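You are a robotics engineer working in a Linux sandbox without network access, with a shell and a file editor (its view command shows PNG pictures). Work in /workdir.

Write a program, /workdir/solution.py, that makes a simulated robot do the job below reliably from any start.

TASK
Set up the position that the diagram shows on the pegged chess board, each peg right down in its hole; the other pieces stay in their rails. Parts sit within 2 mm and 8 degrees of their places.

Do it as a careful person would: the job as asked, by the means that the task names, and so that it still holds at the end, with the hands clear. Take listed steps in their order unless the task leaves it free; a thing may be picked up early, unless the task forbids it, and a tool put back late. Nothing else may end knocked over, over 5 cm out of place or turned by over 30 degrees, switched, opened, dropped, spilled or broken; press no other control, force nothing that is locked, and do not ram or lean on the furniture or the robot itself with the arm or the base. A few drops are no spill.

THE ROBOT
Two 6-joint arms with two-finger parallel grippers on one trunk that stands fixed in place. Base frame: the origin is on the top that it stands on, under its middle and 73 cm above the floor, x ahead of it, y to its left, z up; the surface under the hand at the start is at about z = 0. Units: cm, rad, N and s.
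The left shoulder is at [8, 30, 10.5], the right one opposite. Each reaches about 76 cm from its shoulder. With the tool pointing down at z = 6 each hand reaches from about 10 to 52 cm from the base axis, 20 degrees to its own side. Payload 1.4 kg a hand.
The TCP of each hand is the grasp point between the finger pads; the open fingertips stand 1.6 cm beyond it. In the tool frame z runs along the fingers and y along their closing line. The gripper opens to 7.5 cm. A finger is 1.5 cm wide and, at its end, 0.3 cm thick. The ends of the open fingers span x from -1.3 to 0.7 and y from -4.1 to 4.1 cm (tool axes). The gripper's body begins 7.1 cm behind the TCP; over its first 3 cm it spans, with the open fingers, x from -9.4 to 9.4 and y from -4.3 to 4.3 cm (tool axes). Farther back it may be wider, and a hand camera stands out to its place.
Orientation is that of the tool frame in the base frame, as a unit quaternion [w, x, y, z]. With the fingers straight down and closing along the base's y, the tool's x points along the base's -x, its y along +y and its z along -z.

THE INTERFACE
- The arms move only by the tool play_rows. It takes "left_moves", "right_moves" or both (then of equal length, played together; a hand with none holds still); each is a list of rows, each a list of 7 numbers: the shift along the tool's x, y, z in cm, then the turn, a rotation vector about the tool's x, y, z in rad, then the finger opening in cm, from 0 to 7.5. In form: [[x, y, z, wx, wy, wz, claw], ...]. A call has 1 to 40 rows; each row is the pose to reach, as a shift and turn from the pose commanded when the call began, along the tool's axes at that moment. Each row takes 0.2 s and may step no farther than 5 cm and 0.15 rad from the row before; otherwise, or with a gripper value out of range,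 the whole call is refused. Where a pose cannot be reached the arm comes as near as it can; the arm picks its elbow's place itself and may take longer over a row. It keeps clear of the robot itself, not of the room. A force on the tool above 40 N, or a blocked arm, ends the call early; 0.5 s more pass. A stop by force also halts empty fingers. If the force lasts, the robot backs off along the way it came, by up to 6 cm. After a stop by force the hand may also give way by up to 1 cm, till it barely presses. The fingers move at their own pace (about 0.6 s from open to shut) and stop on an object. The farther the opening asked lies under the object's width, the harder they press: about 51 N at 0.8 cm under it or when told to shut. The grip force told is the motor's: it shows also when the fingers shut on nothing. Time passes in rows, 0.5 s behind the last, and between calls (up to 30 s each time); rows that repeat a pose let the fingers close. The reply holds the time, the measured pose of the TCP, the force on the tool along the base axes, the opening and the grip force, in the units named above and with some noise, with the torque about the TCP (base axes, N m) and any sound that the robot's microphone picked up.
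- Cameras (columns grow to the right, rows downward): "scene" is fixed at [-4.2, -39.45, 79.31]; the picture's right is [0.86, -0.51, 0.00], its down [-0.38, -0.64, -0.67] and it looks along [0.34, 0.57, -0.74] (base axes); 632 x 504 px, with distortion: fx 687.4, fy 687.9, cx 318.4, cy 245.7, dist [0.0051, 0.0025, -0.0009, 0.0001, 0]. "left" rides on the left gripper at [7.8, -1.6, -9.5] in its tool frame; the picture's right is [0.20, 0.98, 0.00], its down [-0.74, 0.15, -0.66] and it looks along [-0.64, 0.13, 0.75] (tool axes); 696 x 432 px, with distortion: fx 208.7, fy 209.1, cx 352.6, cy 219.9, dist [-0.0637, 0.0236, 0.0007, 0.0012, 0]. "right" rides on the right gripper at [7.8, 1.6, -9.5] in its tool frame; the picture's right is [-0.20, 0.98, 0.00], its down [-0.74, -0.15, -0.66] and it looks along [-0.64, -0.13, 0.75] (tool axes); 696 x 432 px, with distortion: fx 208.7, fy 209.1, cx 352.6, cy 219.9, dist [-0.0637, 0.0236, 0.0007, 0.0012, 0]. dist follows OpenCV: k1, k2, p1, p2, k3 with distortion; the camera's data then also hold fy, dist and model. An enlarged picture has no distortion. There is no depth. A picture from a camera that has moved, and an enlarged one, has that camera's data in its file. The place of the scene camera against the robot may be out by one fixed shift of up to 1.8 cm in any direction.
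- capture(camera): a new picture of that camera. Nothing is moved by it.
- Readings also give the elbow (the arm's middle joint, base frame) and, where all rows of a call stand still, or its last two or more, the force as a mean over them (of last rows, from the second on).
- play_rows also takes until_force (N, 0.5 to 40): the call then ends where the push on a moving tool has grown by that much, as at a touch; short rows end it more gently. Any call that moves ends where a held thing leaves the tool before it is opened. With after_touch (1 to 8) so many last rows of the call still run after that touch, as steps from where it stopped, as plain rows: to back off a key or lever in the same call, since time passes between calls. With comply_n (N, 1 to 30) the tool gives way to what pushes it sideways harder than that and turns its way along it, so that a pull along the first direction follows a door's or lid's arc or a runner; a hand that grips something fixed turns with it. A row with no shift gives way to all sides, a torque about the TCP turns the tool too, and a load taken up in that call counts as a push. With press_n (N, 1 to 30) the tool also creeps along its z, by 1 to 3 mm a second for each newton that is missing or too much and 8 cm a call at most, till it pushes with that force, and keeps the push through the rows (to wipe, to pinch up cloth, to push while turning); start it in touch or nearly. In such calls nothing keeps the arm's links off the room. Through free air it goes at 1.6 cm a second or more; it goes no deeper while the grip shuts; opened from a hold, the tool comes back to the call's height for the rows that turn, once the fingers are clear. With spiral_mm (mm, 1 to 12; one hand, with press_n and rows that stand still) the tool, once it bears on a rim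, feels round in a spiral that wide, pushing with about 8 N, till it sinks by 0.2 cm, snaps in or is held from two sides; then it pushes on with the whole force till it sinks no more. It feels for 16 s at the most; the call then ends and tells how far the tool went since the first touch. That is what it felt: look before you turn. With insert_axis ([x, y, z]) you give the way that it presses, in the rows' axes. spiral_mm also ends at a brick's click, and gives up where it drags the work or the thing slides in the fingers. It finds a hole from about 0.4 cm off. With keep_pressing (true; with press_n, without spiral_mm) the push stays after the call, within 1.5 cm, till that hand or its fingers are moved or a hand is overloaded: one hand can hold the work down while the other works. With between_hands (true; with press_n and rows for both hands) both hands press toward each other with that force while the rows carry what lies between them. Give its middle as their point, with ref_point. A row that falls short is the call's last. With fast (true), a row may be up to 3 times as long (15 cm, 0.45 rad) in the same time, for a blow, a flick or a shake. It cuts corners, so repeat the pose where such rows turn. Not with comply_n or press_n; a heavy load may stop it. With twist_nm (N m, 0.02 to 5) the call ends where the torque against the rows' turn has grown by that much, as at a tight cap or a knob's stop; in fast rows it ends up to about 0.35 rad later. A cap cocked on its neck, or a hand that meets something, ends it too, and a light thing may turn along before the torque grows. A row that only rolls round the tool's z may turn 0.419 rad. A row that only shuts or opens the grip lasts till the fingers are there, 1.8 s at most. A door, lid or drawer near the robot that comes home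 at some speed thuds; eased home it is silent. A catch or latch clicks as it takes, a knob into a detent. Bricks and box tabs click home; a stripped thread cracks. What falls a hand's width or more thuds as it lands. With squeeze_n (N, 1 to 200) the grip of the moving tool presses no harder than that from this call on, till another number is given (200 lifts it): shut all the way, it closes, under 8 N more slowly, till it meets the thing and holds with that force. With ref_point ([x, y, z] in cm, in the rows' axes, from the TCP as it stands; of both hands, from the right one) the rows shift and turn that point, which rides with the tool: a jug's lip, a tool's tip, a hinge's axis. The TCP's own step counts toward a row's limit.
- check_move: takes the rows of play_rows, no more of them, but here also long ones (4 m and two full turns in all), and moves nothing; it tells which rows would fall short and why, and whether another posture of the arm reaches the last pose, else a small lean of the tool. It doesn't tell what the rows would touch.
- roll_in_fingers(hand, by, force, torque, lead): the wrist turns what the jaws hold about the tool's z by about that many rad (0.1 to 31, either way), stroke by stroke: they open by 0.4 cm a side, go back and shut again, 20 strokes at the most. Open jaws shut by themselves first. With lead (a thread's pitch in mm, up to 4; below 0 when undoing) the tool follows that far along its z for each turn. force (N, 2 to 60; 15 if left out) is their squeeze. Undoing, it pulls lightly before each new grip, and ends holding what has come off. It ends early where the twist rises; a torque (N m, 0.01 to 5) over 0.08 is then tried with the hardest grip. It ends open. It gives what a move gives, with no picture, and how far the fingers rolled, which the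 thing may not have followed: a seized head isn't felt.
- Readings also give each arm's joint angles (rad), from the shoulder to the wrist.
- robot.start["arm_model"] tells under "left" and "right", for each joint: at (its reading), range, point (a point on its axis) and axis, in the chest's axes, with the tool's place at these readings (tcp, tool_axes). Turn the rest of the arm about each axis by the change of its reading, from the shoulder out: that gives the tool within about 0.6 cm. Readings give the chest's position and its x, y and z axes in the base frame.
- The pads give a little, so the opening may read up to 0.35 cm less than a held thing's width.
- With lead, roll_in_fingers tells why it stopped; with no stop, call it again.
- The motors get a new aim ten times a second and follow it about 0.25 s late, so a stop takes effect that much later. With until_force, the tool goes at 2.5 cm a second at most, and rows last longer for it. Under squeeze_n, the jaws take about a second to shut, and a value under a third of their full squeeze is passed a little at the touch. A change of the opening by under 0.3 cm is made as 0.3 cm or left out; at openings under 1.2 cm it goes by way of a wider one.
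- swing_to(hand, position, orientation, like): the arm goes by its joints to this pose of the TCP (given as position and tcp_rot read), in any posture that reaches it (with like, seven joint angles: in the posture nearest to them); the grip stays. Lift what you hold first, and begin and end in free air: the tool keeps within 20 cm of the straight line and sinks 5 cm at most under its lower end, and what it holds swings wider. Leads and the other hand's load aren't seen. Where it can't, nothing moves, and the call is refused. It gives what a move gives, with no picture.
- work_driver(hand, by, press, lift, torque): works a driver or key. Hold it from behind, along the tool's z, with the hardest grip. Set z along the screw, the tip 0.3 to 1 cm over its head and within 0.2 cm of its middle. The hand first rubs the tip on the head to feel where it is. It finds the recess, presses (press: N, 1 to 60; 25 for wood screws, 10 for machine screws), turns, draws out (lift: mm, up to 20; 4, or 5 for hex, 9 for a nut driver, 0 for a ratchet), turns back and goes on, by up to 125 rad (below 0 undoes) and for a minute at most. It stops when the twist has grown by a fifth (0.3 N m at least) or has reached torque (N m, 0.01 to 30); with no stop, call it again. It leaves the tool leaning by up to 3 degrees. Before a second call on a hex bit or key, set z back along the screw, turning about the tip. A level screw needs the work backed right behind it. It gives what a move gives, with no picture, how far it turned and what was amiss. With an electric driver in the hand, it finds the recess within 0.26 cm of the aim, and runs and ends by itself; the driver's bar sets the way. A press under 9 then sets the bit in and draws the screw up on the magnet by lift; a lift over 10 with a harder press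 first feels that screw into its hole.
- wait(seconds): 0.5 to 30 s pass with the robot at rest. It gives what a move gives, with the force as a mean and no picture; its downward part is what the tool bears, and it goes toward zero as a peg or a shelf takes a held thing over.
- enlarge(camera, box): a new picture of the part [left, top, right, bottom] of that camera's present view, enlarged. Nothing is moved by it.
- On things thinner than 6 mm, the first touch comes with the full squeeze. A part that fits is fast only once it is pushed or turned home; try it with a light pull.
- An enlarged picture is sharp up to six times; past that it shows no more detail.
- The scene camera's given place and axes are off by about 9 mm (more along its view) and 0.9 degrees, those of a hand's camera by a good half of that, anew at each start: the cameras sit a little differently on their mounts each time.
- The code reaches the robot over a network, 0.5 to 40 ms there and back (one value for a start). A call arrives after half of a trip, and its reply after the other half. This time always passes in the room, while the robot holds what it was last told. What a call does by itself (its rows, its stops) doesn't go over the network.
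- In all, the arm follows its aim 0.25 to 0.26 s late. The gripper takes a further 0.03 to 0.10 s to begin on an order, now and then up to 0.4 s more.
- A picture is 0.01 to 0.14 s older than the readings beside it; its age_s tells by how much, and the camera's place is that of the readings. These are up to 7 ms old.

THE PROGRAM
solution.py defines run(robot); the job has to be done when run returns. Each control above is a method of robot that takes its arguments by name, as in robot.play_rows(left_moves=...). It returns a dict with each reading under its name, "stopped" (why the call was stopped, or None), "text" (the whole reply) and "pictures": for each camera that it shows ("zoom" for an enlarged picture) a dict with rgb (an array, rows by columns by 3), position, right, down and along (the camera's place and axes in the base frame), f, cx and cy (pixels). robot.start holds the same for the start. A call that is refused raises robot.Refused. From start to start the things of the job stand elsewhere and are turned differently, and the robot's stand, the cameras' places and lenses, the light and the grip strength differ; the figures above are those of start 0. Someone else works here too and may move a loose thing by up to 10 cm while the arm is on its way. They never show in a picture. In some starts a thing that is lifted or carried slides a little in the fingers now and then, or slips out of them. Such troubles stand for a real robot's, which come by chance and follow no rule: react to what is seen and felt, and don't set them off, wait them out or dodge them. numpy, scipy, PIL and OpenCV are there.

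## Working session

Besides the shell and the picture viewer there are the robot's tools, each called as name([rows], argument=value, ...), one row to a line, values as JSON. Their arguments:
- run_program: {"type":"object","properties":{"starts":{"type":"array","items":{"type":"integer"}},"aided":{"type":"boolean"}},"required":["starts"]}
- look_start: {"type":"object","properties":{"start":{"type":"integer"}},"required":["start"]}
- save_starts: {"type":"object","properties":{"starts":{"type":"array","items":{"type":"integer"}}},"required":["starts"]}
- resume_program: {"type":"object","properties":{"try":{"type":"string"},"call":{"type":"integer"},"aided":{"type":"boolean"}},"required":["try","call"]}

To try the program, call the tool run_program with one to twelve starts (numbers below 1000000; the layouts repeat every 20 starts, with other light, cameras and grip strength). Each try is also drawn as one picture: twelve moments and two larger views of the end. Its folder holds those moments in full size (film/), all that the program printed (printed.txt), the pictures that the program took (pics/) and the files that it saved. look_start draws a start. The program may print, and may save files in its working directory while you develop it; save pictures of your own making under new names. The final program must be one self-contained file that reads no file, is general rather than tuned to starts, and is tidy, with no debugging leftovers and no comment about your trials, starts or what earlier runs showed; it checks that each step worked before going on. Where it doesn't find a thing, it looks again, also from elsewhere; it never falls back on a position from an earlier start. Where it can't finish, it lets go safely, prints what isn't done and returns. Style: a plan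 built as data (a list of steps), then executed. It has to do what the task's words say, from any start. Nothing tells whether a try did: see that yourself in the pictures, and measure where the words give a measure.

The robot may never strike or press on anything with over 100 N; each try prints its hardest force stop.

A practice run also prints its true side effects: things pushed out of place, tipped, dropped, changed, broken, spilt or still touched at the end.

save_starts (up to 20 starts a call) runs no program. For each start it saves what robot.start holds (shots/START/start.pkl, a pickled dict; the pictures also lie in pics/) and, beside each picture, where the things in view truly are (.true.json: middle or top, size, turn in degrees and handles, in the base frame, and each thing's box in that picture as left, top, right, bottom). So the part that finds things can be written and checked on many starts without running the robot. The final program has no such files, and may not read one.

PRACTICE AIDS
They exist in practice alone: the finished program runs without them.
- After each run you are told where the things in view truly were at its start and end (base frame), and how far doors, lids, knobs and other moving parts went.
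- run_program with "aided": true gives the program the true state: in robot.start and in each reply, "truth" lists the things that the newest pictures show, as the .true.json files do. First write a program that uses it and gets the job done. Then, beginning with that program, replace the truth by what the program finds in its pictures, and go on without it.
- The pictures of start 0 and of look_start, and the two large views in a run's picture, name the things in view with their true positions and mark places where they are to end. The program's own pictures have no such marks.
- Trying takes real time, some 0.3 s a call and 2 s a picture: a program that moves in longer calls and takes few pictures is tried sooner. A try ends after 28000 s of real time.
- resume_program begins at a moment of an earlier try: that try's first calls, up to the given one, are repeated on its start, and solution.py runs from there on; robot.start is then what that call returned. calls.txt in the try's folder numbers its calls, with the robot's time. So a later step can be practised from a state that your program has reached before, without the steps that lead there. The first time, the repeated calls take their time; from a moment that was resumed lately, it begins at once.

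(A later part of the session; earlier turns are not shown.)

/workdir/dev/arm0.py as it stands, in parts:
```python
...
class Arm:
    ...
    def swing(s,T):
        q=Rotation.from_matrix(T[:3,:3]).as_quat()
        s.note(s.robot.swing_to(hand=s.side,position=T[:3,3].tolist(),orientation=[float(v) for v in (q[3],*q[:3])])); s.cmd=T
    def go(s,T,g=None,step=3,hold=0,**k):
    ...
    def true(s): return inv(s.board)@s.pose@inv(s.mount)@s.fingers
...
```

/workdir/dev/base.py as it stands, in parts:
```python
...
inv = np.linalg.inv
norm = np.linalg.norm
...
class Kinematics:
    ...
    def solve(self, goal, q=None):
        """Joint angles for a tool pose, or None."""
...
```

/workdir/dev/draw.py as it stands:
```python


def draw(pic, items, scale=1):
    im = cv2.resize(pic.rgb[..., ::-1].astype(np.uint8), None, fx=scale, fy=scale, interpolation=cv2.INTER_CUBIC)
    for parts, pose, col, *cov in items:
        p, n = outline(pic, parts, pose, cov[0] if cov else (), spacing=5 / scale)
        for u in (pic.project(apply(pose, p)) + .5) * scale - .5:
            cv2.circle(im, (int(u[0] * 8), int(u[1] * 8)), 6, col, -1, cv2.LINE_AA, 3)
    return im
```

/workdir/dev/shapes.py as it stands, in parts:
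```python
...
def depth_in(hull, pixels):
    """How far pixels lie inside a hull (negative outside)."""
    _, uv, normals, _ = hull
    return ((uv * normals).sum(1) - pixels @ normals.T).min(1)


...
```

View /workdir/tmp/m.png

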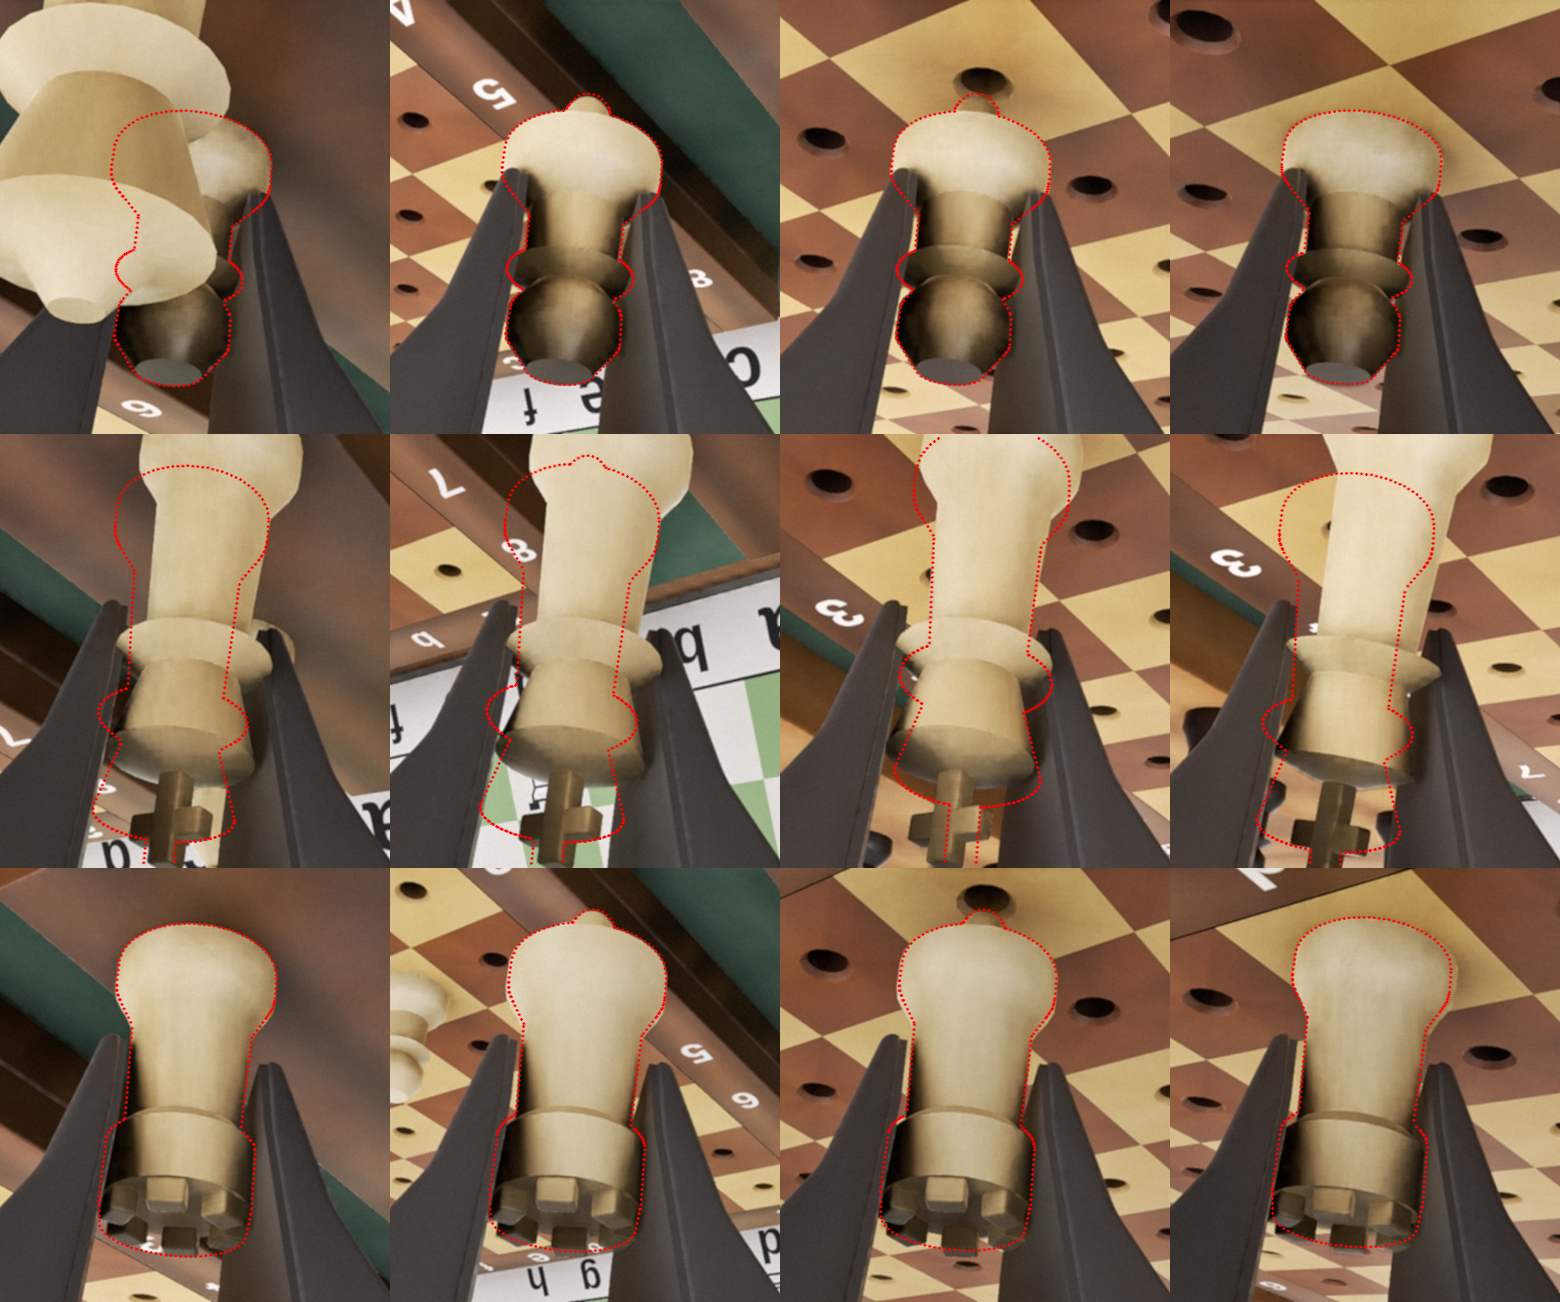

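```bash
cd /workdir/dev && cat > p1_geometry.py <<'EOF'
"""Set up the position of the diagram card on the pegged chess board.

The hand cameras do the measuring: the checker pattern gives a hand's true pose over the board, and the outlines
of the fingers and pieces tell where these are. Lengths are in cm. The board's frame has its origin in the middle
of the playing surface, x toward the eighth rank, y toward the a-file and z up.
"""
from collections import namedtuple
from dataclasses import dataclass
from functools import cache
from itertools import product

import cv2
import numpy as np
from numpy.linalg import inv, norm
from scipy.ndimage import maximum_filter
from scipy.optimize import least_squares, linear_sum_assignment
from scipy.spatial.transform import Rotation

UP = np.array([0.0, 0.0, 1.0])


class Trouble(Exception):
    """A step did not work."""


# ---------------------------------------------------------------- geometry

def frame(rot=None, pos=(0, 0, 0)):
    out = np.eye(4)
    if rot is not None:
        out[:3, :3] = rot
    out[:3, 3] = pos
    return out


def turn(vec):
    return cv2.Rodrigues(np.asarray(vec, float))[0]


def turn_of(pose):
    return Rotation.from_matrix(pose[:3, :3]).as_rotvec()


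def yaw_of(pose):
    return np.arctan2(pose[1, 0], pose[0, 0])


def apply(pose, points):
    return np.asarray(points, float) @ pose[:3, :3].T + pose[:3, 3]


def nudged(pose, motion):
    """The pose after three turns and three shifts in its own frame."""
    return pose @ frame(turn(motion[:3]), motion[3:])


def raised(pose, height):
    return frame(None, UP * height) @ pose


def between(a, b, step, angle=0.1):
    """Poses from a (left out) to b, at most a step and an angle apart."""
    shift, spin = b[:3, 3] - a[:3, 3], turn_of(inv(a) @ b)
    n = int(np.ceil(max(norm(shift) / step, norm(spin) / angle, 1)))
    return [frame(a[:3, :3] @ turn(spin * t), a[:3, 3] + shift * t) for t in np.arange(1, n + 1) / n]


def tool_rot(heading, lean):
    """Fingers down and leaning forward by `lean` degrees, toward `heading` degrees."""
    return turn(UP * np.radians(heading)) @ turn([0, -np.radians(lean), 0]) @ np.diag([-1.0, 1.0, -1.0])


def plane_grid(xs, ys):
    x, y = np.meshgrid(xs, ys, indexing="ij")
    return np.stack([x, y, np.zeros_like(x)], -1)


def box_points(*spans):
    return np.array(list(product(*spans)), float)


class Picture:
    """One picture with its lens. Points are given in the camera's frame."""

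    def __init__(self, data):
        self.rgb = np.asarray(data["rgb"], np.float32)
        self.grey = np.ascontiguousarray(self.rgb[..., :2].mean(-1))
        self.size = np.array(self.rgb.shape[1::-1])
        axes = np.column_stack([data["right"], data["down"], data["along"]])
        self.pose = frame(Rotation.from_matrix(axes).as_matrix(), data["position"])
        self.f = np.array([data["f"], data.get("fy", data["f"])], float)
        self.c = np.array([data["cx"], data["cy"]], float)
        self.dist = np.array(data.get("dist", np.zeros(5)), float)
        self.slopes = None

    def project(self, points):
        z = np.maximum(points[..., 2], 1e-3)
        x, y = np.clip(points[..., 0] / z, -3, 3), np.clip(points[..., 1] / z, -3, 3)
        k1, k2, p1, p2, k3 = self.dist
        r2 = x * x + y * y
        gain = 1 + r2 * (k1 + r2 * (k2 + r2 * k3))
        u = x * gain + 2 * p1 * x * y + p2 * (r2 + 2 * x * x)
        v = y * gain + p1 * (r2 + 2 * y * y) + 2 * p2 * x * y
        return np.stack([u, v], -1) * self.f + self.c

    def shows(self, pixels, border=4):
        return ((pixels > border) & (pixels < self.size - 1 - border)).all(-1)

    def sample(self, points, image):
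        """Values of the image at a 2-D array of points; NaN outside it."""
        uv = self.project(points).astype(np.float32)
        return cv2.remap(image, uv[..., 0], uv[..., 1], cv2.INTER_LINEAR,
                         borderMode=cv2.BORDER_CONSTANT, borderValue=(np.nan,) * 3)

    def edges(self, pixels, normals, dark_inside):
        """How strongly the colour steps across an outline, at a 2-D array of pixels."""
        if self.slopes is None:
            soft = np.log(cv2.GaussianBlur(self.rgb, (0, 0), 1.0) + 25)
            self.slopes = [cv2.Sobel(soft, -1, *d, ksize=3) / 8 for d in ((1, 0), (0, 1))]
        uv = pixels.astype(np.float32)
        gx, gy = (cv2.remap(g, uv[..., 0], uv[..., 1], cv2.INTER_LINEAR) for g in self.slopes)
        step = gx * normals[..., :1] + gy * normals[..., 1:]
        return np.maximum(step.max(-1), 0) if dark_inside else norm(step, axis=-1) / 1.5
EOF
cat > p3_checker.py <<'EOF'


# ---------------------------------------------------------------- checker patterns (board and diagram)

Checker = namedtuple("Checker", "pose points")


def crossings(flat, radius):
    """Strength and phase (twice the bearing of the light squares) of checker crossings in a flattened picture."""
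    r = int(np.ceil(radius))
    x, y = np.mgrid[-r:r + 1, -r:r + 1].astype(np.float32)
    d, a = np.hypot(x, y), np.arctan2(y, x)
    w = np.clip(radius + .5 - d, 0, 1) * np.clip(d / (.4 * radius), 0, 1)
    unseen = cv2.dilate(np.isnan(flat).astype(np.uint8), (w > 0).astype(np.uint8)) > 0
    flat = np.nan_to_num(flat)

    def mean(image, k):
        return cv2.filter2D(image, -1, (w * k / w.sum()).astype(np.float32))

    second = mean(flat, np.cos(2 * a)) + 1j * mean(flat, np.sin(2 * a))
    first = np.hypot(mean(flat, np.cos(a)), mean(flat, np.sin(a)))
    level = mean(flat, 1)
    spread = np.sqrt(np.maximum(mean(flat * flat, 1) - level ** 2, 0))
    strength = (abs(second) - first) / (spread + .03 * level + 1) * np.pi / 2
    return np.where(unseen, -1, strength), second / (abs(second) + 1e-6)


def fit_plane(pic, pose, points, pixels):
    fit = least_squares(lambda m: (pic.project(apply(nudged(pose, m), points)) - pixels).ravel(), np.zeros(6),
                        loss="soft_l1", f_scale=0.4, x_scale=[.05] * 3 + [1] * 3, max_nfev=40)
    return nudged(pose, fit.x), norm(fit.fun.reshape(-1, 2), axis=1)


def seen_crossings(pic, pose, pitch, reach, span=3, n=30):
    """The crossings that lie within `reach` squares of where the pose has them: {lattice index: place}."""
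    xs = np.arange(-(span + 1) * n, (span + 1) * n + 1) * pitch / n
    flat = cv2.GaussianBlur(pic.sample(apply(pose, plane_grid(xs, xs)), pic.grey), (0, 0), .7)
    strength, phase = crossings(flat, .3 * n)
    flat, r, found = np.nan_to_num(flat), int(np.ceil(reach * n)), {}
    for i, j in product(range(-span, span + 1), repeat=2):
        top, left = (i + span + 1) * n - r, (j + span + 1) * n - r
        window = np.s_[top:top + 2 * r + 1, left:left + 2 * r + 1]
        score = np.where((-1) ** (i + j) * phase[window].imag > .7, strength[window], -1)
        a, b = np.unravel_index(score.argmax(), score.shape)
        if score[a, b] > .5:
            spot = np.array([[[b + left, a + top]]], np.float32)
            cv2.cornerSubPix(flat, spot, (n // 6, n // 6), (-1, -1), (3, 20, .01))
            if norm(spot[0, 0] - (b + left, a + top)) < 2:
                found[i, j] = np.array([*(spot[0, 0, ::-1] / n - span - 1) * pitch, 0])
    return found


def refine_checker(pic, pose, pitch, reaches=(.3, .1, .06)):
    """Pull a close guess of a checker's pose in the camera's frame onto its inner crossings."""
    for reach in reaches:
        found = seen_crossings(pic, pose, pitch, reach)
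        if len(found) < 7:
            return None
        points = np.array([(i * pitch, j * pitch, 0) for i, j in found])
        pixels = pic.project(apply(pose, list(found.values())))
        pose, miss = fit_plane(pic, pose, points, pixels)
        good = miss < max(.5, 3 * np.median(miss))
        if good.sum() < 7 or np.linalg.svd(points[good] - points[good].mean(0))[1][1] < pitch:
            return None
        pose, miss = fit_plane(pic, pose, points[good], pixels[good])
    return Checker(pose, points[good]) if np.median(miss) < .8 else None


def lattice_scores(pic, pose, pitch, covers):
    """How well the eight by eight squares fit when they are slid by whole squares: {slide: score}."""
    found = seen_crossings(pic, pose, pitch, .12, span=9, n=18)
    nodes = plane_grid(*[np.arange(-9.0, 10)] * 2).reshape(-1, 3) * pitch
    pixels, ahead, aside = (pic.project(apply(pose, nodes + d)) for d in ((0, 0, 0), (pitch, 0, 0), (0, pitch, 0)))
    width = np.linalg.svd(np.stack([ahead - pixels, aside - pixels], -1), compute_uv=False)[:, 1]
    plain = pic.shows(pixels, 12) & (width > 7)
    for cover in covers:
        plain &= depth_in(cover, pixels) < -8
    votes = np.where(plain, -.35, 0).reshape(19, 19)
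    for i, j in found:
        votes[i + 9, j + 9] = 1
    return {(i, j): votes[i + 6:i + 13, j + 6:j + 13].sum()
            for i, j in product(range(-6, 7), repeat=2) if (i + j) % 2 == 0}


def grow_lattice(spots, phases, seed, n):
    """The crossings that form one lattice with the seed: {lattice index: number of the spot}."""
    bearing = (np.angle(phases[seed]) / 2 + np.pi / 2) % (np.pi / 2) - np.pi / 4
    offsets = spots - spots[seed]
    distance, like = norm(offsets, axis=1), (phases * phases[seed].conj()).real
    first = (0, 0) if (phases[seed] * np.exp(-2j * bearing)).imag > 0 else (1, 0)
    nodes = {first: seed}
    for k, step in enumerate(np.eye(2, dtype=int)):
        along = offsets @ [np.cos(bearing + k * np.pi / 2), np.sin(bearing + k * np.pi / 2)]
        near = np.flatnonzero((abs(along) > .93 * distance) & (abs(distance / n - 1.1) < .5) & (like < -.6))
        if not len(near):
            return nodes
        best = near[distance[near].argmin()]
        nodes[tuple(first + step * int(np.sign(along[best])))] = best
    for _ in range(12):
        index, places = np.array(list(nodes), float), spots[list(nodes.values())]
        for node in {(i + a, j + b) for i, j in nodes for a, b in product((-1, 0, 1), repeat=2)} - set(nodes):
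            w = 1 / (.3 + ((index - node) ** 2).sum(1, keepdims=True))
            guess = np.linalg.lstsq(w * np.column_stack([np.ones(len(w)), index - node]), w * places, rcond=None)[0][0]
            miss = norm(spots - guess, axis=1)
            k = miss.argmin()
            if miss[k] < .2 * n and like[k] * (-1) ** (sum(node) + sum(first)) > .5 and k not in nodes.values():
                nodes[node] = k
        if len(nodes) == len(index):
            break
    return nodes


def find_checker(pic, rough, pitch, covers=(), tilt=12):
    """Find a checker that lies near a rough plane and is turned by under 45 degrees in it."""
    n = 16
    xs = np.arange(-15 * n, 15 * n) * pitch / n
    strength, phase = crossings(pic.sample(apply(rough, plane_grid(xs, xs)), pic.grey), .3 * n)
    spots = np.argwhere((strength > .45) & (strength == maximum_filter(strength, n // 2)))
    spots = spots[np.argsort(-strength[tuple(spots.T)])][:400]
    taken, best = set(), None
    for seed in range(min(len(spots), 80)):
        nodes = {} if seed in taken else grow_lattice(spots, phase[tuple(spots.T)], seed, n)
        if len(nodes) < 9:
            continue
        taken |= set(nodes.values())
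        index = np.array(list(nodes), float)
        index -= 2 * np.round(index.mean(0) / 2)
        places = xs[spots[list(nodes.values())]]
        shape = np.linalg.lstsq(np.column_stack([index, np.ones(len(index))]), places, rcond=None)[0]
        pose = rough @ frame(turn(UP * yaw_of(shape.T)), [*shape[2], 0])
        flat = ((0, 0), (0, 1))
        pose, _ = fit_plane(pic, pose, np.pad(index * pitch, flat), pic.project(apply(rough, np.pad(places, flat))))
        if pose[:3, 2] @ rough[:3, 2] < np.cos(np.radians(tilt)):
            continue
        scores = lattice_scores(pic, pose, pitch, covers)
        (runner_up, _), (score, slide) = sorted((v, k) for k, v in scores.items())[-2:]
        if score > max(runner_up + 2, 10) and (best is None or score > best[0]):
            best = score, pose @ frame(None, [slide[0] * pitch, slide[1] * pitch, 0])
    return best and refine_checker(pic, best[1], pitch)
EOF
cat > p2_shapes.py <<'EOF'


# ---------------------------------------------------------------- the chess set and the gripper

PITCH = 3.0
BOARD_TOP = 3.3
RAIL_TOP = -0.2
MAT_TOP = -2.4
DIAGRAM_PITCH = 3.2
RAIL_HOLES = [(4.6 * k - 11.5, 20.5 - 1.4 * (-1) ** k * s) for s in (1,) for k in range(6)]
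PEG = [(.14, -.9), (.29, -.68), (.3, 0)]
PEG_TIP = np.array([0, 0, -.9])
FOOT = [(1.045, 0), (1.045, .35)]
# Turned profiles as (radius, height).
PROFILES = {
    "pawn": FOOT + [(.61, .88), (.6, 1.65), (.8, 1.77), (.5, 1.98), (.69, 2.3), (.7, 2.68), (.42, 3.08)],
    "rook": FOOT + [(.78, .85), (.72, 2.38), (.92, 2.58), (.92, 3.38), (.85, 3.68)],
    "knight": FOOT + [(.8, .85), (.8, 1.1)],
    "bishop": FOOT + [(.65, .9), (.57, 2.15), (.84, 2.27), (.45, 2.6), (.69, 2.97), (.62, 3.5), (.16, 4.08),
                      (.24, 4.27), (.1, 4.5)],
    "queen": FOOT + [(.7, .88), (.58, 2.8), (.91, 2.95), (.56, 3.25), (.92, 4.35), (.42, 4.5), (.2, 4.88)],
    "king": FOOT + [(.72, .9), (.6, 3.0), (.94, 3.17), (.58, 3.47), (.86, 4.47), (.3, 4.68), (.18, 4.7), (.18, 5.8)],
}
# The knight's neck and head: half thickness and side view as (forward, height).
KNIGHT = [(.5, [(-.8, 1.1), (.65, 1.1), (.25, 2.75), (-.75, 2.85)]),
          (.5, [(-.75, 2.85), (-.6, 3.7), (-.15, 4.3), (1.25, 2.95), (1.2, 2.55), (.95, 2.4)])]
# A finger's cross-sections in the tool's frame: z, back x, front x, inner and outer y.
FINGER = [(1.6, -.5, .58, 0, .14), (1.47, -.68, .68, 0, .17), (-.5, -2.55, .78, .05, .51), (-5.5, -7.5, 1.0, .2, 2.8)]
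FINGERTIP = np.array([0, 0, 1.6])
PALM = box_points((-9.4, 1.2), (-4.6, 4.6), (-5.5, -9))


def lathe(profile, sides=24):
    a = np.arange(sides) * 2 * np.pi / sides
    rings = [np.column_stack([r * np.cos(a), r * np.sin(a), np.full(sides, z)]) for r, z in profile]
    return [np.vstack(pair) for pair in zip(rings, rings[1:])]


@cache
def piece_parts(kind, peg=False):
    """A piece as convex parts, with the origin in the middle of its underside."""
    parts = lathe(PROFILES[kind]) + (lathe(PEG, 12) if peg else [])
    if kind == "knight":
        parts += [np.array([(x, s * half, z) for x, z in side for s in (1, -1)]) for half, side in KNIGHT]
    return parts


def finger_parts(opening, sections):
    return [np.vstack([box_points((back, front), s * (opening / 2 + np.array([inner, outer])), (z,))
                       for z, back, front, inner, outer in sections]) for s in (1, -1)]


# ---------------------------------------------------------------- outlines

Hull = namedtuple("Hull", "corners pixels normals lengths")


def hulls_of(pic, parts, pose):
    hulls = []
    for corners in parts:
        uv = pic.project(apply(pose, corners))
        order = cv2.convexHull(uv.astype(np.float32), clockwise=False, returnPoints=False)[:, 0]
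        edge = np.roll(uv[order], -1, 0) - uv[order]
        lengths = np.maximum(norm(edge, axis=1), 1e-6)
        hulls.append(Hull(corners[order], uv[order], edge[:, ::-1] * (1, -1) / lengths[:, None], lengths))
    return hulls


def depth_in(hull, pixels):
    """How far pixels lie inside a hull (negative outside)."""
    return ((hull.pixels * hull.normals).sum(1) - pixels @ hull.normals.T).min(-1)


def outline(pic, parts, pose, covers=(), spacing=3.0):
    """Points of a body's visible outline, in its own frame, and their outward normals in the picture."""
    hulls = hulls_of(pic, parts, pose)
    points, normals = [], []
    for hull in hulls:
        ends = np.cumsum(hull.lengths)
        s = np.arange(spacing / 2, min(ends[-1], 4000), spacing)
        i = np.searchsorted(ends, s)
        t = ((ends[i] - s) / hull.lengths[i])[:, None]
        p = hull.corners[i] * t + np.roll(hull.corners, -1, 0)[i] * (1 - t)
        pixels = pic.project(apply(pose, p))
        keep = pic.shows(pixels)
        for other in hulls:
            if other is not hull:
                keep &= depth_in(other, pixels + .3 * hull.normals[i]) < 0
        for cover in covers:
            keep &= depth_in(cover, pixels) < -3
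        points.append(p[keep])
        normals.append(hull.normals[i][keep])
    return np.vstack(points), np.vstack(normals)


def search_outline(pic, parts, guesses, dark, reach, covers=()):
    """The best of some guessed poses, each slid across the picture by up to `reach` cm, and its support."""
    best = guesses[0], 0.0
    for pose in guesses:
        points, normals = outline(pic, parts, pose, covers)
        if len(points) < 20:
            continue
        few = np.s_[::max(1, len(points) // 120)]
        points, normals = apply(pose, points[few]), normals[few]
        scale = pic.f[0] / points[:, 2].mean()
        steps = int(reach * scale / 1.5)
        slides = plane_grid(*[np.arange(-steps, steps + 1) * 1.5] * 2).reshape(-1, 3)
        gain = pic.edges(pic.project(points) + slides[:, None, :2], normals[None], dark)
        support = (gain / (gain + .04)).mean(1)
        if support.max() > best[1]:
            best = frame(None, slides[support.argmax()] / scale) @ pose, support.max()
    return best


def fit_outline(pic, parts, pose, dark, sigma, covers=(), prior=None):
    """Pull a body's pose in the camera's frame onto the picture's edges; also gives the share of its outline found.

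    sigma tells how far the body may be from the prior, for the three turns and three shifts in its own frame."""
    prior, stiffness, share = pose if prior is None else prior, np.asarray(sigma, float) ** -2, 0.0
    for reach in (6, 4, 3, 2.5, 2.5):
        points, normals = outline(pic, parts, pose, covers)
        if len(points) < 20:
            return pose, 0.0
        pixels = pic.project(apply(pose, points))
        offsets = np.arange(-reach, reach + .1, .25)
        gain = pic.edges(pixels[:, None] + offsets[:, None] * normals[:, None], normals[:, None], dark)
        gain = np.where(gain >= maximum_filter(gain, (1, 5)), gain, 0)
        gain[:, [0, -1]] = 0
        at = (gain / (gain + .03) * np.exp(-.5 * (offsets / reach) ** 2)).argmax(1)
        trust, seen = np.clip((gain[np.arange(len(at)), at] - .008) / .025, 0, 1), offsets[at]
        jac = np.column_stack([((pic.project(apply(nudged(pose, d), points)) - pixels) * normals).sum(1) * 1e3
                               for d in np.eye(6) * 1e-3])
        away = inv(prior) @ pose
        away, step = np.r_[turn_of(away), away[:3, 3]], np.zeros(6)
        for _ in range(6):
            w = trust / (1 + (3.5 * (seen - jac @ step) / reach) ** 2) ** 2 / 6
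            step = np.linalg.solve(jac.T @ (jac * w[:, None]) + np.diag(stiffness), jac.T @ (w * seen) - stiffness * away)
        pose, share = nudged(pose, step), float((trust * (abs(seen - jac @ step) < 1.3)).mean())
    return pose, share
EOF
cat > devlib.py <<'EOF'
import glob,json,pickle,time,sys,os
for f in sorted(glob.glob('/workdir/dev/p[0-9]_*.py')): exec(compile(open(f).read(),f,'exec'))
exec(open('/workdir/dev/draw.py').read())
np.set_printoptions(precision=2,suppress=True,linewidth=170)
def load(p):
    d=json.load(open(p[:-4]+'.json')); d['rgb']=cv2.imread(p)[...,::-1]; return Picture(d)
def tile(ims,cols,out='/workdir/tmp/m.png',sc=1):
    H=max(i.shape[0] for i in ims); W=max(i.shape[1] for i in ims); rows=-(-len(ims)//cols)
    M=np.zeros((rows*H,cols*W,3),np.uint8)
    for k,i in enumerate(ims): M[k//cols*H:k//cols*H+i.shape[0],k%cols*W:k%cols*W+i.shape[1]]=i
    cv2.imwrite(out,cv2.resize(M,None,fx=sc,fy=sc,interpolation=cv2.INTER_AREA if sc<1 else cv2.INTER_CUBIC))
def truth(s):
    return [t for t in json.load(open(f'/workdir/shots/{s%20}/pics/000_scene.true.json'))['things'] if t['name']=='pegged chess board'][0]['centre']
EOF
cat > t9.py <<'EOF'
exec(open('devlib.py').read())
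for s in range(20):
    o=[]
    for c in ('scene','left','right'):
        pic=load(f'../shots/{s}/pics/000_{c}.png'); t=time.time()
        r=find_checker(pic,inv(pic.pose)@frame(None,[35,0,3.3]),3.0)
        o.append('%s -'%c[0] if not r else '%s %d %s'%(c[0],len(r.points),((pic.pose@r.pose)[:2,3]-truth(s)[:2]).round(1)))
    pic=load(f'../shots/{s}/pics/000_scene.png')
    CARD=frame(turn([0,-np.radians(65),0]),[62,0,14])
    r=find_checker(pic,inv(pic.pose)@CARD,3.2,tilt=30)
    if r:
        P=pic.pose@r.pose; o.append('card %d %s %s'%(len(r.points),P[:3,3]-[*truth(s)[:2],0],P[:3,2]))
    print(s,*o,'%.2f'%(time.time()-t),sep=' | ')
EOF
python3 t9.py
```

```text
Traceback (most recent call last):
  File "/workdir/dev/t9.py", line 6, in <module>
    r=find_checker(pic,inv(pic.pose)@frame(None,[35,0,3.3]),3.0)
  File "/workdir/dev/p3_checker.py", line 122, in find_checker
    nodes = {} if seed in taken else grow_lattice(spots, phase[tuple(spots.T)], seed, n)
                                     ~~~~~~~~~~~~^^^^^^^^^^^^^^^^^^^^^^^^^^^^^^^^^^^^^^^
  File "/workdir/dev/p3_checker.py", line 106, in grow_lattice
    if miss[k] < .2 * n and like[k] * (-1) ** (sum(node) + sum(first)) > .5 and k not in nodes.values():
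                                      ~~~~~^^~~~~~~~~~~~~~~~~~~~~~~~~~
ValueError: Integers to negative integer powers are not allowed.
```

```bash
cd /workdir; ls; ls dev runs; cat dev/p1_geometry.py; cat dev/p2_shapes.py
```

```text
dev
mont.py
pics
runs
shots
solution.py
start0
tmp
dev:
arm0.py
base.py
cam17.npy
devlib.py
draw.py
e2.py
e3.py
e4.py
exp.py
p1_geometry.py
p2_shapes.py
p3_checker.py
plot.py
shapes.py
t1.py
t2.py
t3.py
t4.py
t5.py
t6.py
t7.py
t8.py
t9.py

runs:
002_start17
003_start17
004_start17
005_start17
005_start2
006_start17
"""Set up the position of the diagram card on the pegged chess board.

The hand cameras do the measuring: the checker pattern gives a hand's true pose over the board, and the outlines
of the fingers and pieces tell where these are. Lengths are in cm. The board's frame has its origin in the middle
of the playing surface, x toward the eighth rank, y toward the a-file and z up.
"""
from collections import namedtuple
from dataclasses import dataclass
from functools import cache
from itertools import product

import cv2
import numpy as np
from numpy.linalg import inv, norm
from scipy.ndimage import maximum_filter
from scipy.optimize import least_squares, linear_sum_assignment
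from scipy.spatial.transform import Rotation

UP = np.array([0.0, 0.0, 1.0])


class Trouble(Exception):
    """A step did not work."""


# ---------------------------------------------------------------- geometry

def frame(rot=None, pos=(0, 0, 0)):
    out = np.eye(4)
    if rot is not None:
        out[:3, :3] = rot
    out[:3, 3] = pos
    return out


def turn(vec):
    return cv2.Rodrigues(np.asarray(vec, float))[0]


def turn_of(pose):
    return Rotation.from_matrix(pose[:3, :3]).as_rotvec()


def yaw_of(pose):
    return np.arctan2(pose[1, 0], pose[0, 0])


def apply(pose, points):
    return np.asarray(points, float) @ pose[:3, :3].T + pose[:3, 3]


def nudged(pose, motion):
    """The pose after three turns and three shifts in its own frame."""
    return pose @ frame(turn(motion[:3]), motion[3:])


def raised(pose, height):
    return frame(None, UP * height) @ pose


def between(a, b, step, angle=0.1):
    """Poses from a (left out) to b, at most a step and an angle apart."""
    shift, spin = b[:3, 3] - a[:3, 3], turn_of(inv(a) @ b)
    n = int(np.ceil(max(norm(shift) / step, norm(spin) / angle, 1)))
    return [frame(a[:3, :3] @ turn(spin * t), a[:3, 3] + shift * t) for t in np.arange(1, n + 1) / n]


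def tool_rot(heading, lean):
    """Fingers down and leaning forward by `lean` degrees, toward `heading` degrees."""
    return turn(UP * np.radians(heading)) @ turn([0, -np.radians(lean), 0]) @ np.diag([-1.0, 1.0, -1.0])


def plane_grid(xs, ys):
    x, y = np.meshgrid(xs, ys, indexing="ij")
    return np.stack([x, y, np.zeros_like(x)], -1)


def box_points(*spans):
    return np.array(list(product(*spans)), float)


class Picture:
    """One picture with its lens. Points are given in the camera's frame."""

    def __init__(self, data):
        self.rgb = np.asarray(data["rgb"], np.float32)
        self.grey = np.ascontiguousarray(self.rgb[..., :2].mean(-1))
        self.size = np.array(self.rgb.shape[1::-1])
        axes = np.column_stack([data["right"], data["down"], data["along"]])
        self.pose = frame(Rotation.from_matrix(axes).as_matrix(), data["position"])
        self.f = np.array([data["f"], data.get("fy", data["f"])], float)
        self.c = np.array([data["cx"], data["cy"]], float)
        self.dist = np.array(data.get("dist", np.zeros(5)), float)
        self.slopes = None

    def project(self, points):
        z = np.maximum(points[..., 2], 1e-3)
        x, y = np.clip(points[..., 0] / z, -3, 3), np.clip(points[..., 1] / z, -3, 3)
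        k1, k2, p1, p2, k3 = self.dist
        r2 = x * x + y * y
        gain = 1 + r2 * (k1 + r2 * (k2 + r2 * k3))
        u = x * gain + 2 * p1 * x * y + p2 * (r2 + 2 * x * x)
        v = y * gain + p1 * (r2 + 2 * y * y) + 2 * p2 * x * y
        return np.stack([u, v], -1) * self.f + self.c

    def shows(self, pixels, border=4):
        return ((pixels > border) & (pixels < self.size - 1 - border)).all(-1)

    def sample(self, points, image):
        """Values of the image at a 2-D array of points; NaN outside it."""
        uv = self.project(points).astype(np.float32)
        return cv2.remap(image, uv[..., 0], uv[..., 1], cv2.INTER_LINEAR,
                         borderMode=cv2.BORDER_CONSTANT, borderValue=(np.nan,) * 3)

    def edges(self, pixels, normals, dark_inside):
        """How strongly the colour steps across an outline, at a 2-D array of pixels."""
        if self.slopes is None:
            soft = np.log(cv2.GaussianBlur(self.rgb, (0, 0), 1.0) + 25)
            self.slopes = [cv2.Sobel(soft, -1, *d, ksize=3) / 8 for d in ((1, 0), (0, 1))]
        uv = pixels.astype(np.float32)
        gx, gy = (cv2.remap(g, uv[..., 0], uv[..., 1], cv2.INTER_LINEAR) for g in self.slopes)
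        step = gx * normals[..., :1] + gy * normals[..., 1:]
        return np.maximum(step.max(-1), 0) if dark_inside else norm(step, axis=-1) / 1.5


# ---------------------------------------------------------------- the chess set and the gripper

PITCH = 3.0
BOARD_TOP = 3.3
RAIL_TOP = -0.2
MAT_TOP = -2.4
DIAGRAM_PITCH = 3.2
RAIL_HOLES = [(4.6 * k - 11.5, 20.5 - 1.4 * (-1) ** k * s) for s in (1,) for k in range(6)]
PEG = [(.14, -.9), (.29, -.68), (.3, 0)]
PEG_TIP = np.array([0, 0, -.9])
FOOT = [(1.045, 0), (1.045, .35)]
# Turned profiles as (radius, height).
PROFILES = {
    "pawn": FOOT + [(.61, .88), (.6, 1.65), (.8, 1.77), (.5, 1.98), (.69, 2.3), (.7, 2.68), (.42, 3.08)],
    "rook": FOOT + [(.78, .85), (.72, 2.38), (.92, 2.58), (.92, 3.38), (.85, 3.68)],
    "knight": FOOT + [(.8, .85), (.8, 1.1)],
    "bishop": FOOT + [(.65, .9), (.57, 2.15), (.84, 2.27), (.45, 2.6), (.69, 2.97), (.62, 3.5), (.16, 4.08),
                      (.24, 4.27), (.1, 4.5)],
    "queen": FOOT + [(.7, .88), (.58, 2.8), (.91, 2.95), (.56, 3.25), (.92, 4.35), (.42, 4.5), (.2, 4.88)],
    "king": FOOT + [(.72, .9), (.6, 3.0), (.94, 3.17), (.58, 3.47), (.86, 4.47), (.3, 4.68), (.18, 4.7), (.18, 5.8)],
}
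# The knight's neck and head: half thickness and side view as (forward, height).
KNIGHT = [(.5, [(-.8, 1.1), (.65, 1.1), (.25, 2.75), (-.75, 2.85)]),
          (.5, [(-.75, 2.85), (-.6, 3.7), (-.15, 4.3), (1.25, 2.95), (1.2, 2.55), (.95, 2.4)])]
# A finger's cross-sections in the tool's frame: z, back x, front x, inner and outer y.
FINGER = [(1.6, -.5, .58, 0, .14), (1.47, -.68, .68, 0, .17), (-.5, -2.55, .78, .05, .51), (-5.5, -7.5, 1.0, .2, 2.8)]
FINGERTIP = np.array([0, 0, 1.6])
PALM = box_points((-9.4, 1.2), (-4.6, 4.6), (-5.5, -9))


def lathe(profile, sides=24):
    a = np.arange(sides) * 2 * np.pi / sides
    rings = [np.column_stack([r * np.cos(a), r * np.sin(a), np.full(sides, z)]) for r, z in profile]
    return [np.vstack(pair) for pair in zip(rings, rings[1:])]


@cache
def piece_parts(kind, peg=False):
    """A piece as convex parts, with the origin in the middle of its underside."""
    parts = lathe(PROFILES[kind]) + (lathe(PEG, 12) if peg else [])
    if kind == "knight":
        parts += [np.array([(x, s * half, z) for x, z in side for s in (1, -1)]) for half, side in KNIGHT]
    return parts


def finger_parts(opening, sections):
    return [np.vstack([box_points((back, front), s * (opening / 2 + np.array([inner, outer])), (z,))
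                       for z, back, front, inner, outer in sections]) for s in (1, -1)]


# ---------------------------------------------------------------- outlines

Hull = namedtuple("Hull", "corners pixels normals lengths")


def hulls_of(pic, parts, pose):
    hulls = []
    for corners in parts:
        uv = pic.project(apply(pose, corners))
        order = cv2.convexHull(uv.astype(np.float32), clockwise=False, returnPoints=False)[:, 0]
        edge = np.roll(uv[order], -1, 0) - uv[order]
        lengths = np.maximum(norm(edge, axis=1), 1e-6)
        hulls.append(Hull(corners[order], uv[order], edge[:, ::-1] * (1, -1) / lengths[:, None], lengths))
    return hulls


def depth_in(hull, pixels):
    """How far pixels lie inside a hull (negative outside)."""
    return ((hull.pixels * hull.normals).sum(1) - pixels @ hull.normals.T).min(-1)


def outline(pic, parts, pose, covers=(), spacing=3.0):
    """Points of a body's visible outline, in its own frame, and their outward normals in the picture."""
    hulls = hulls_of(pic, parts, pose)
    points, normals = [], []
    for hull in hulls:
        ends = np.cumsum(hull.lengths)
        s = np.arange(spacing / 2, min(ends[-1], 4000), spacing)
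        i = np.searchsorted(ends, s)
        t = ((ends[i] - s) / hull.lengths[i])[:, None]
        p = hull.corners[i] * t + np.roll(hull.corners, -1, 0)[i] * (1 - t)
        pixels = pic.project(apply(pose, p))
        keep = pic.shows(pixels)
        for other in hulls:
            if other is not hull:
                keep &= depth_in(other, pixels + .3 * hull.normals[i]) < 0
        for cover in covers:
            keep &= depth_in(cover, pixels) < -3
        points.append(p[keep])
        normals.append(hull.normals[i][keep])
    return np.vstack(points), np.vstack(normals)


def search_outline(pic, parts, guesses, dark, reach, covers=()):
    """The best of some guessed poses, each slid across the picture by up to `reach` cm, and its support."""
    best = guesses[0], 0.0
    for pose in guesses:
        points, normals = outline(pic, parts, pose, covers)
        if len(points) < 20:
            continue
        few = np.s_[::max(1, len(points) // 120)]
        points, normals = apply(pose, points[few]), normals[few]
        scale = pic.f[0] / points[:, 2].mean()
        steps = int(reach * scale / 1.5)
        slides = plane_grid(*[np.arange(-steps, steps + 1) * 1.5] * 2).reshape(-1, 3)
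        gain = pic.edges(pic.project(points) + slides[:, None, :2], normals[None], dark)
        support = (gain / (gain + .04)).mean(1)
        if support.max() > best[1]:
            best = frame(None, slides[support.argmax()] / scale) @ pose, support.max()
    return best


def fit_outline(pic, parts, pose, dark, sigma, covers=(), prior=None):
    """Pull a body's pose in the camera's frame onto the picture's edges; also gives the share of its outline found.

    sigma tells how far the body may be from the prior, for the three turns and three shifts in its own frame."""
    prior, stiffness, share = pose if prior is None else prior, np.asarray(sigma, float) ** -2, 0.0
    for reach in (6, 4, 3, 2.5, 2.5):
        points, normals = outline(pic, parts, pose, covers)
        if len(points) < 20:
            return pose, 0.0
        pixels = pic.project(apply(pose, points))
        offsets = np.arange(-reach, reach + .1, .25)
        gain = pic.edges(pixels[:, None] + offsets[:, None] * normals[:, None], normals[:, None], dark)
        gain = np.where(gain >= maximum_filter(gain, (1, 5)), gain, 0)
        gain[:, [0, -1]] = 0
        at = (gain / (gain + .03) * np.exp(-.5 * (offsets / reach) ** 2)).argmax(1)
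        trust, seen = np.clip((gain[np.arange(len(at)), at] - .008) / .025, 0, 1), offsets[at]
        jac = np.column_stack([((pic.project(apply(nudged(pose, d), points)) - pixels) * normals).sum(1) * 1e3
                               for d in np.eye(6) * 1e-3])
        away = inv(prior) @ pose
        away, step = np.r_[turn_of(away), away[:3, 3]], np.zeros(6)
        for _ in range(6):
            w = trust / (1 + (3.5 * (seen - jac @ step) / reach) ** 2) ** 2 / 6
            step = np.linalg.solve(jac.T @ (jac * w[:, None]) + np.diag(stiffness), jac.T @ (w * seen) - stiffness * away)
        pose, share = nudged(pose, step), float((trust * (abs(seen - jac @ step) < 1.3)).mean())
    return pose, share
```

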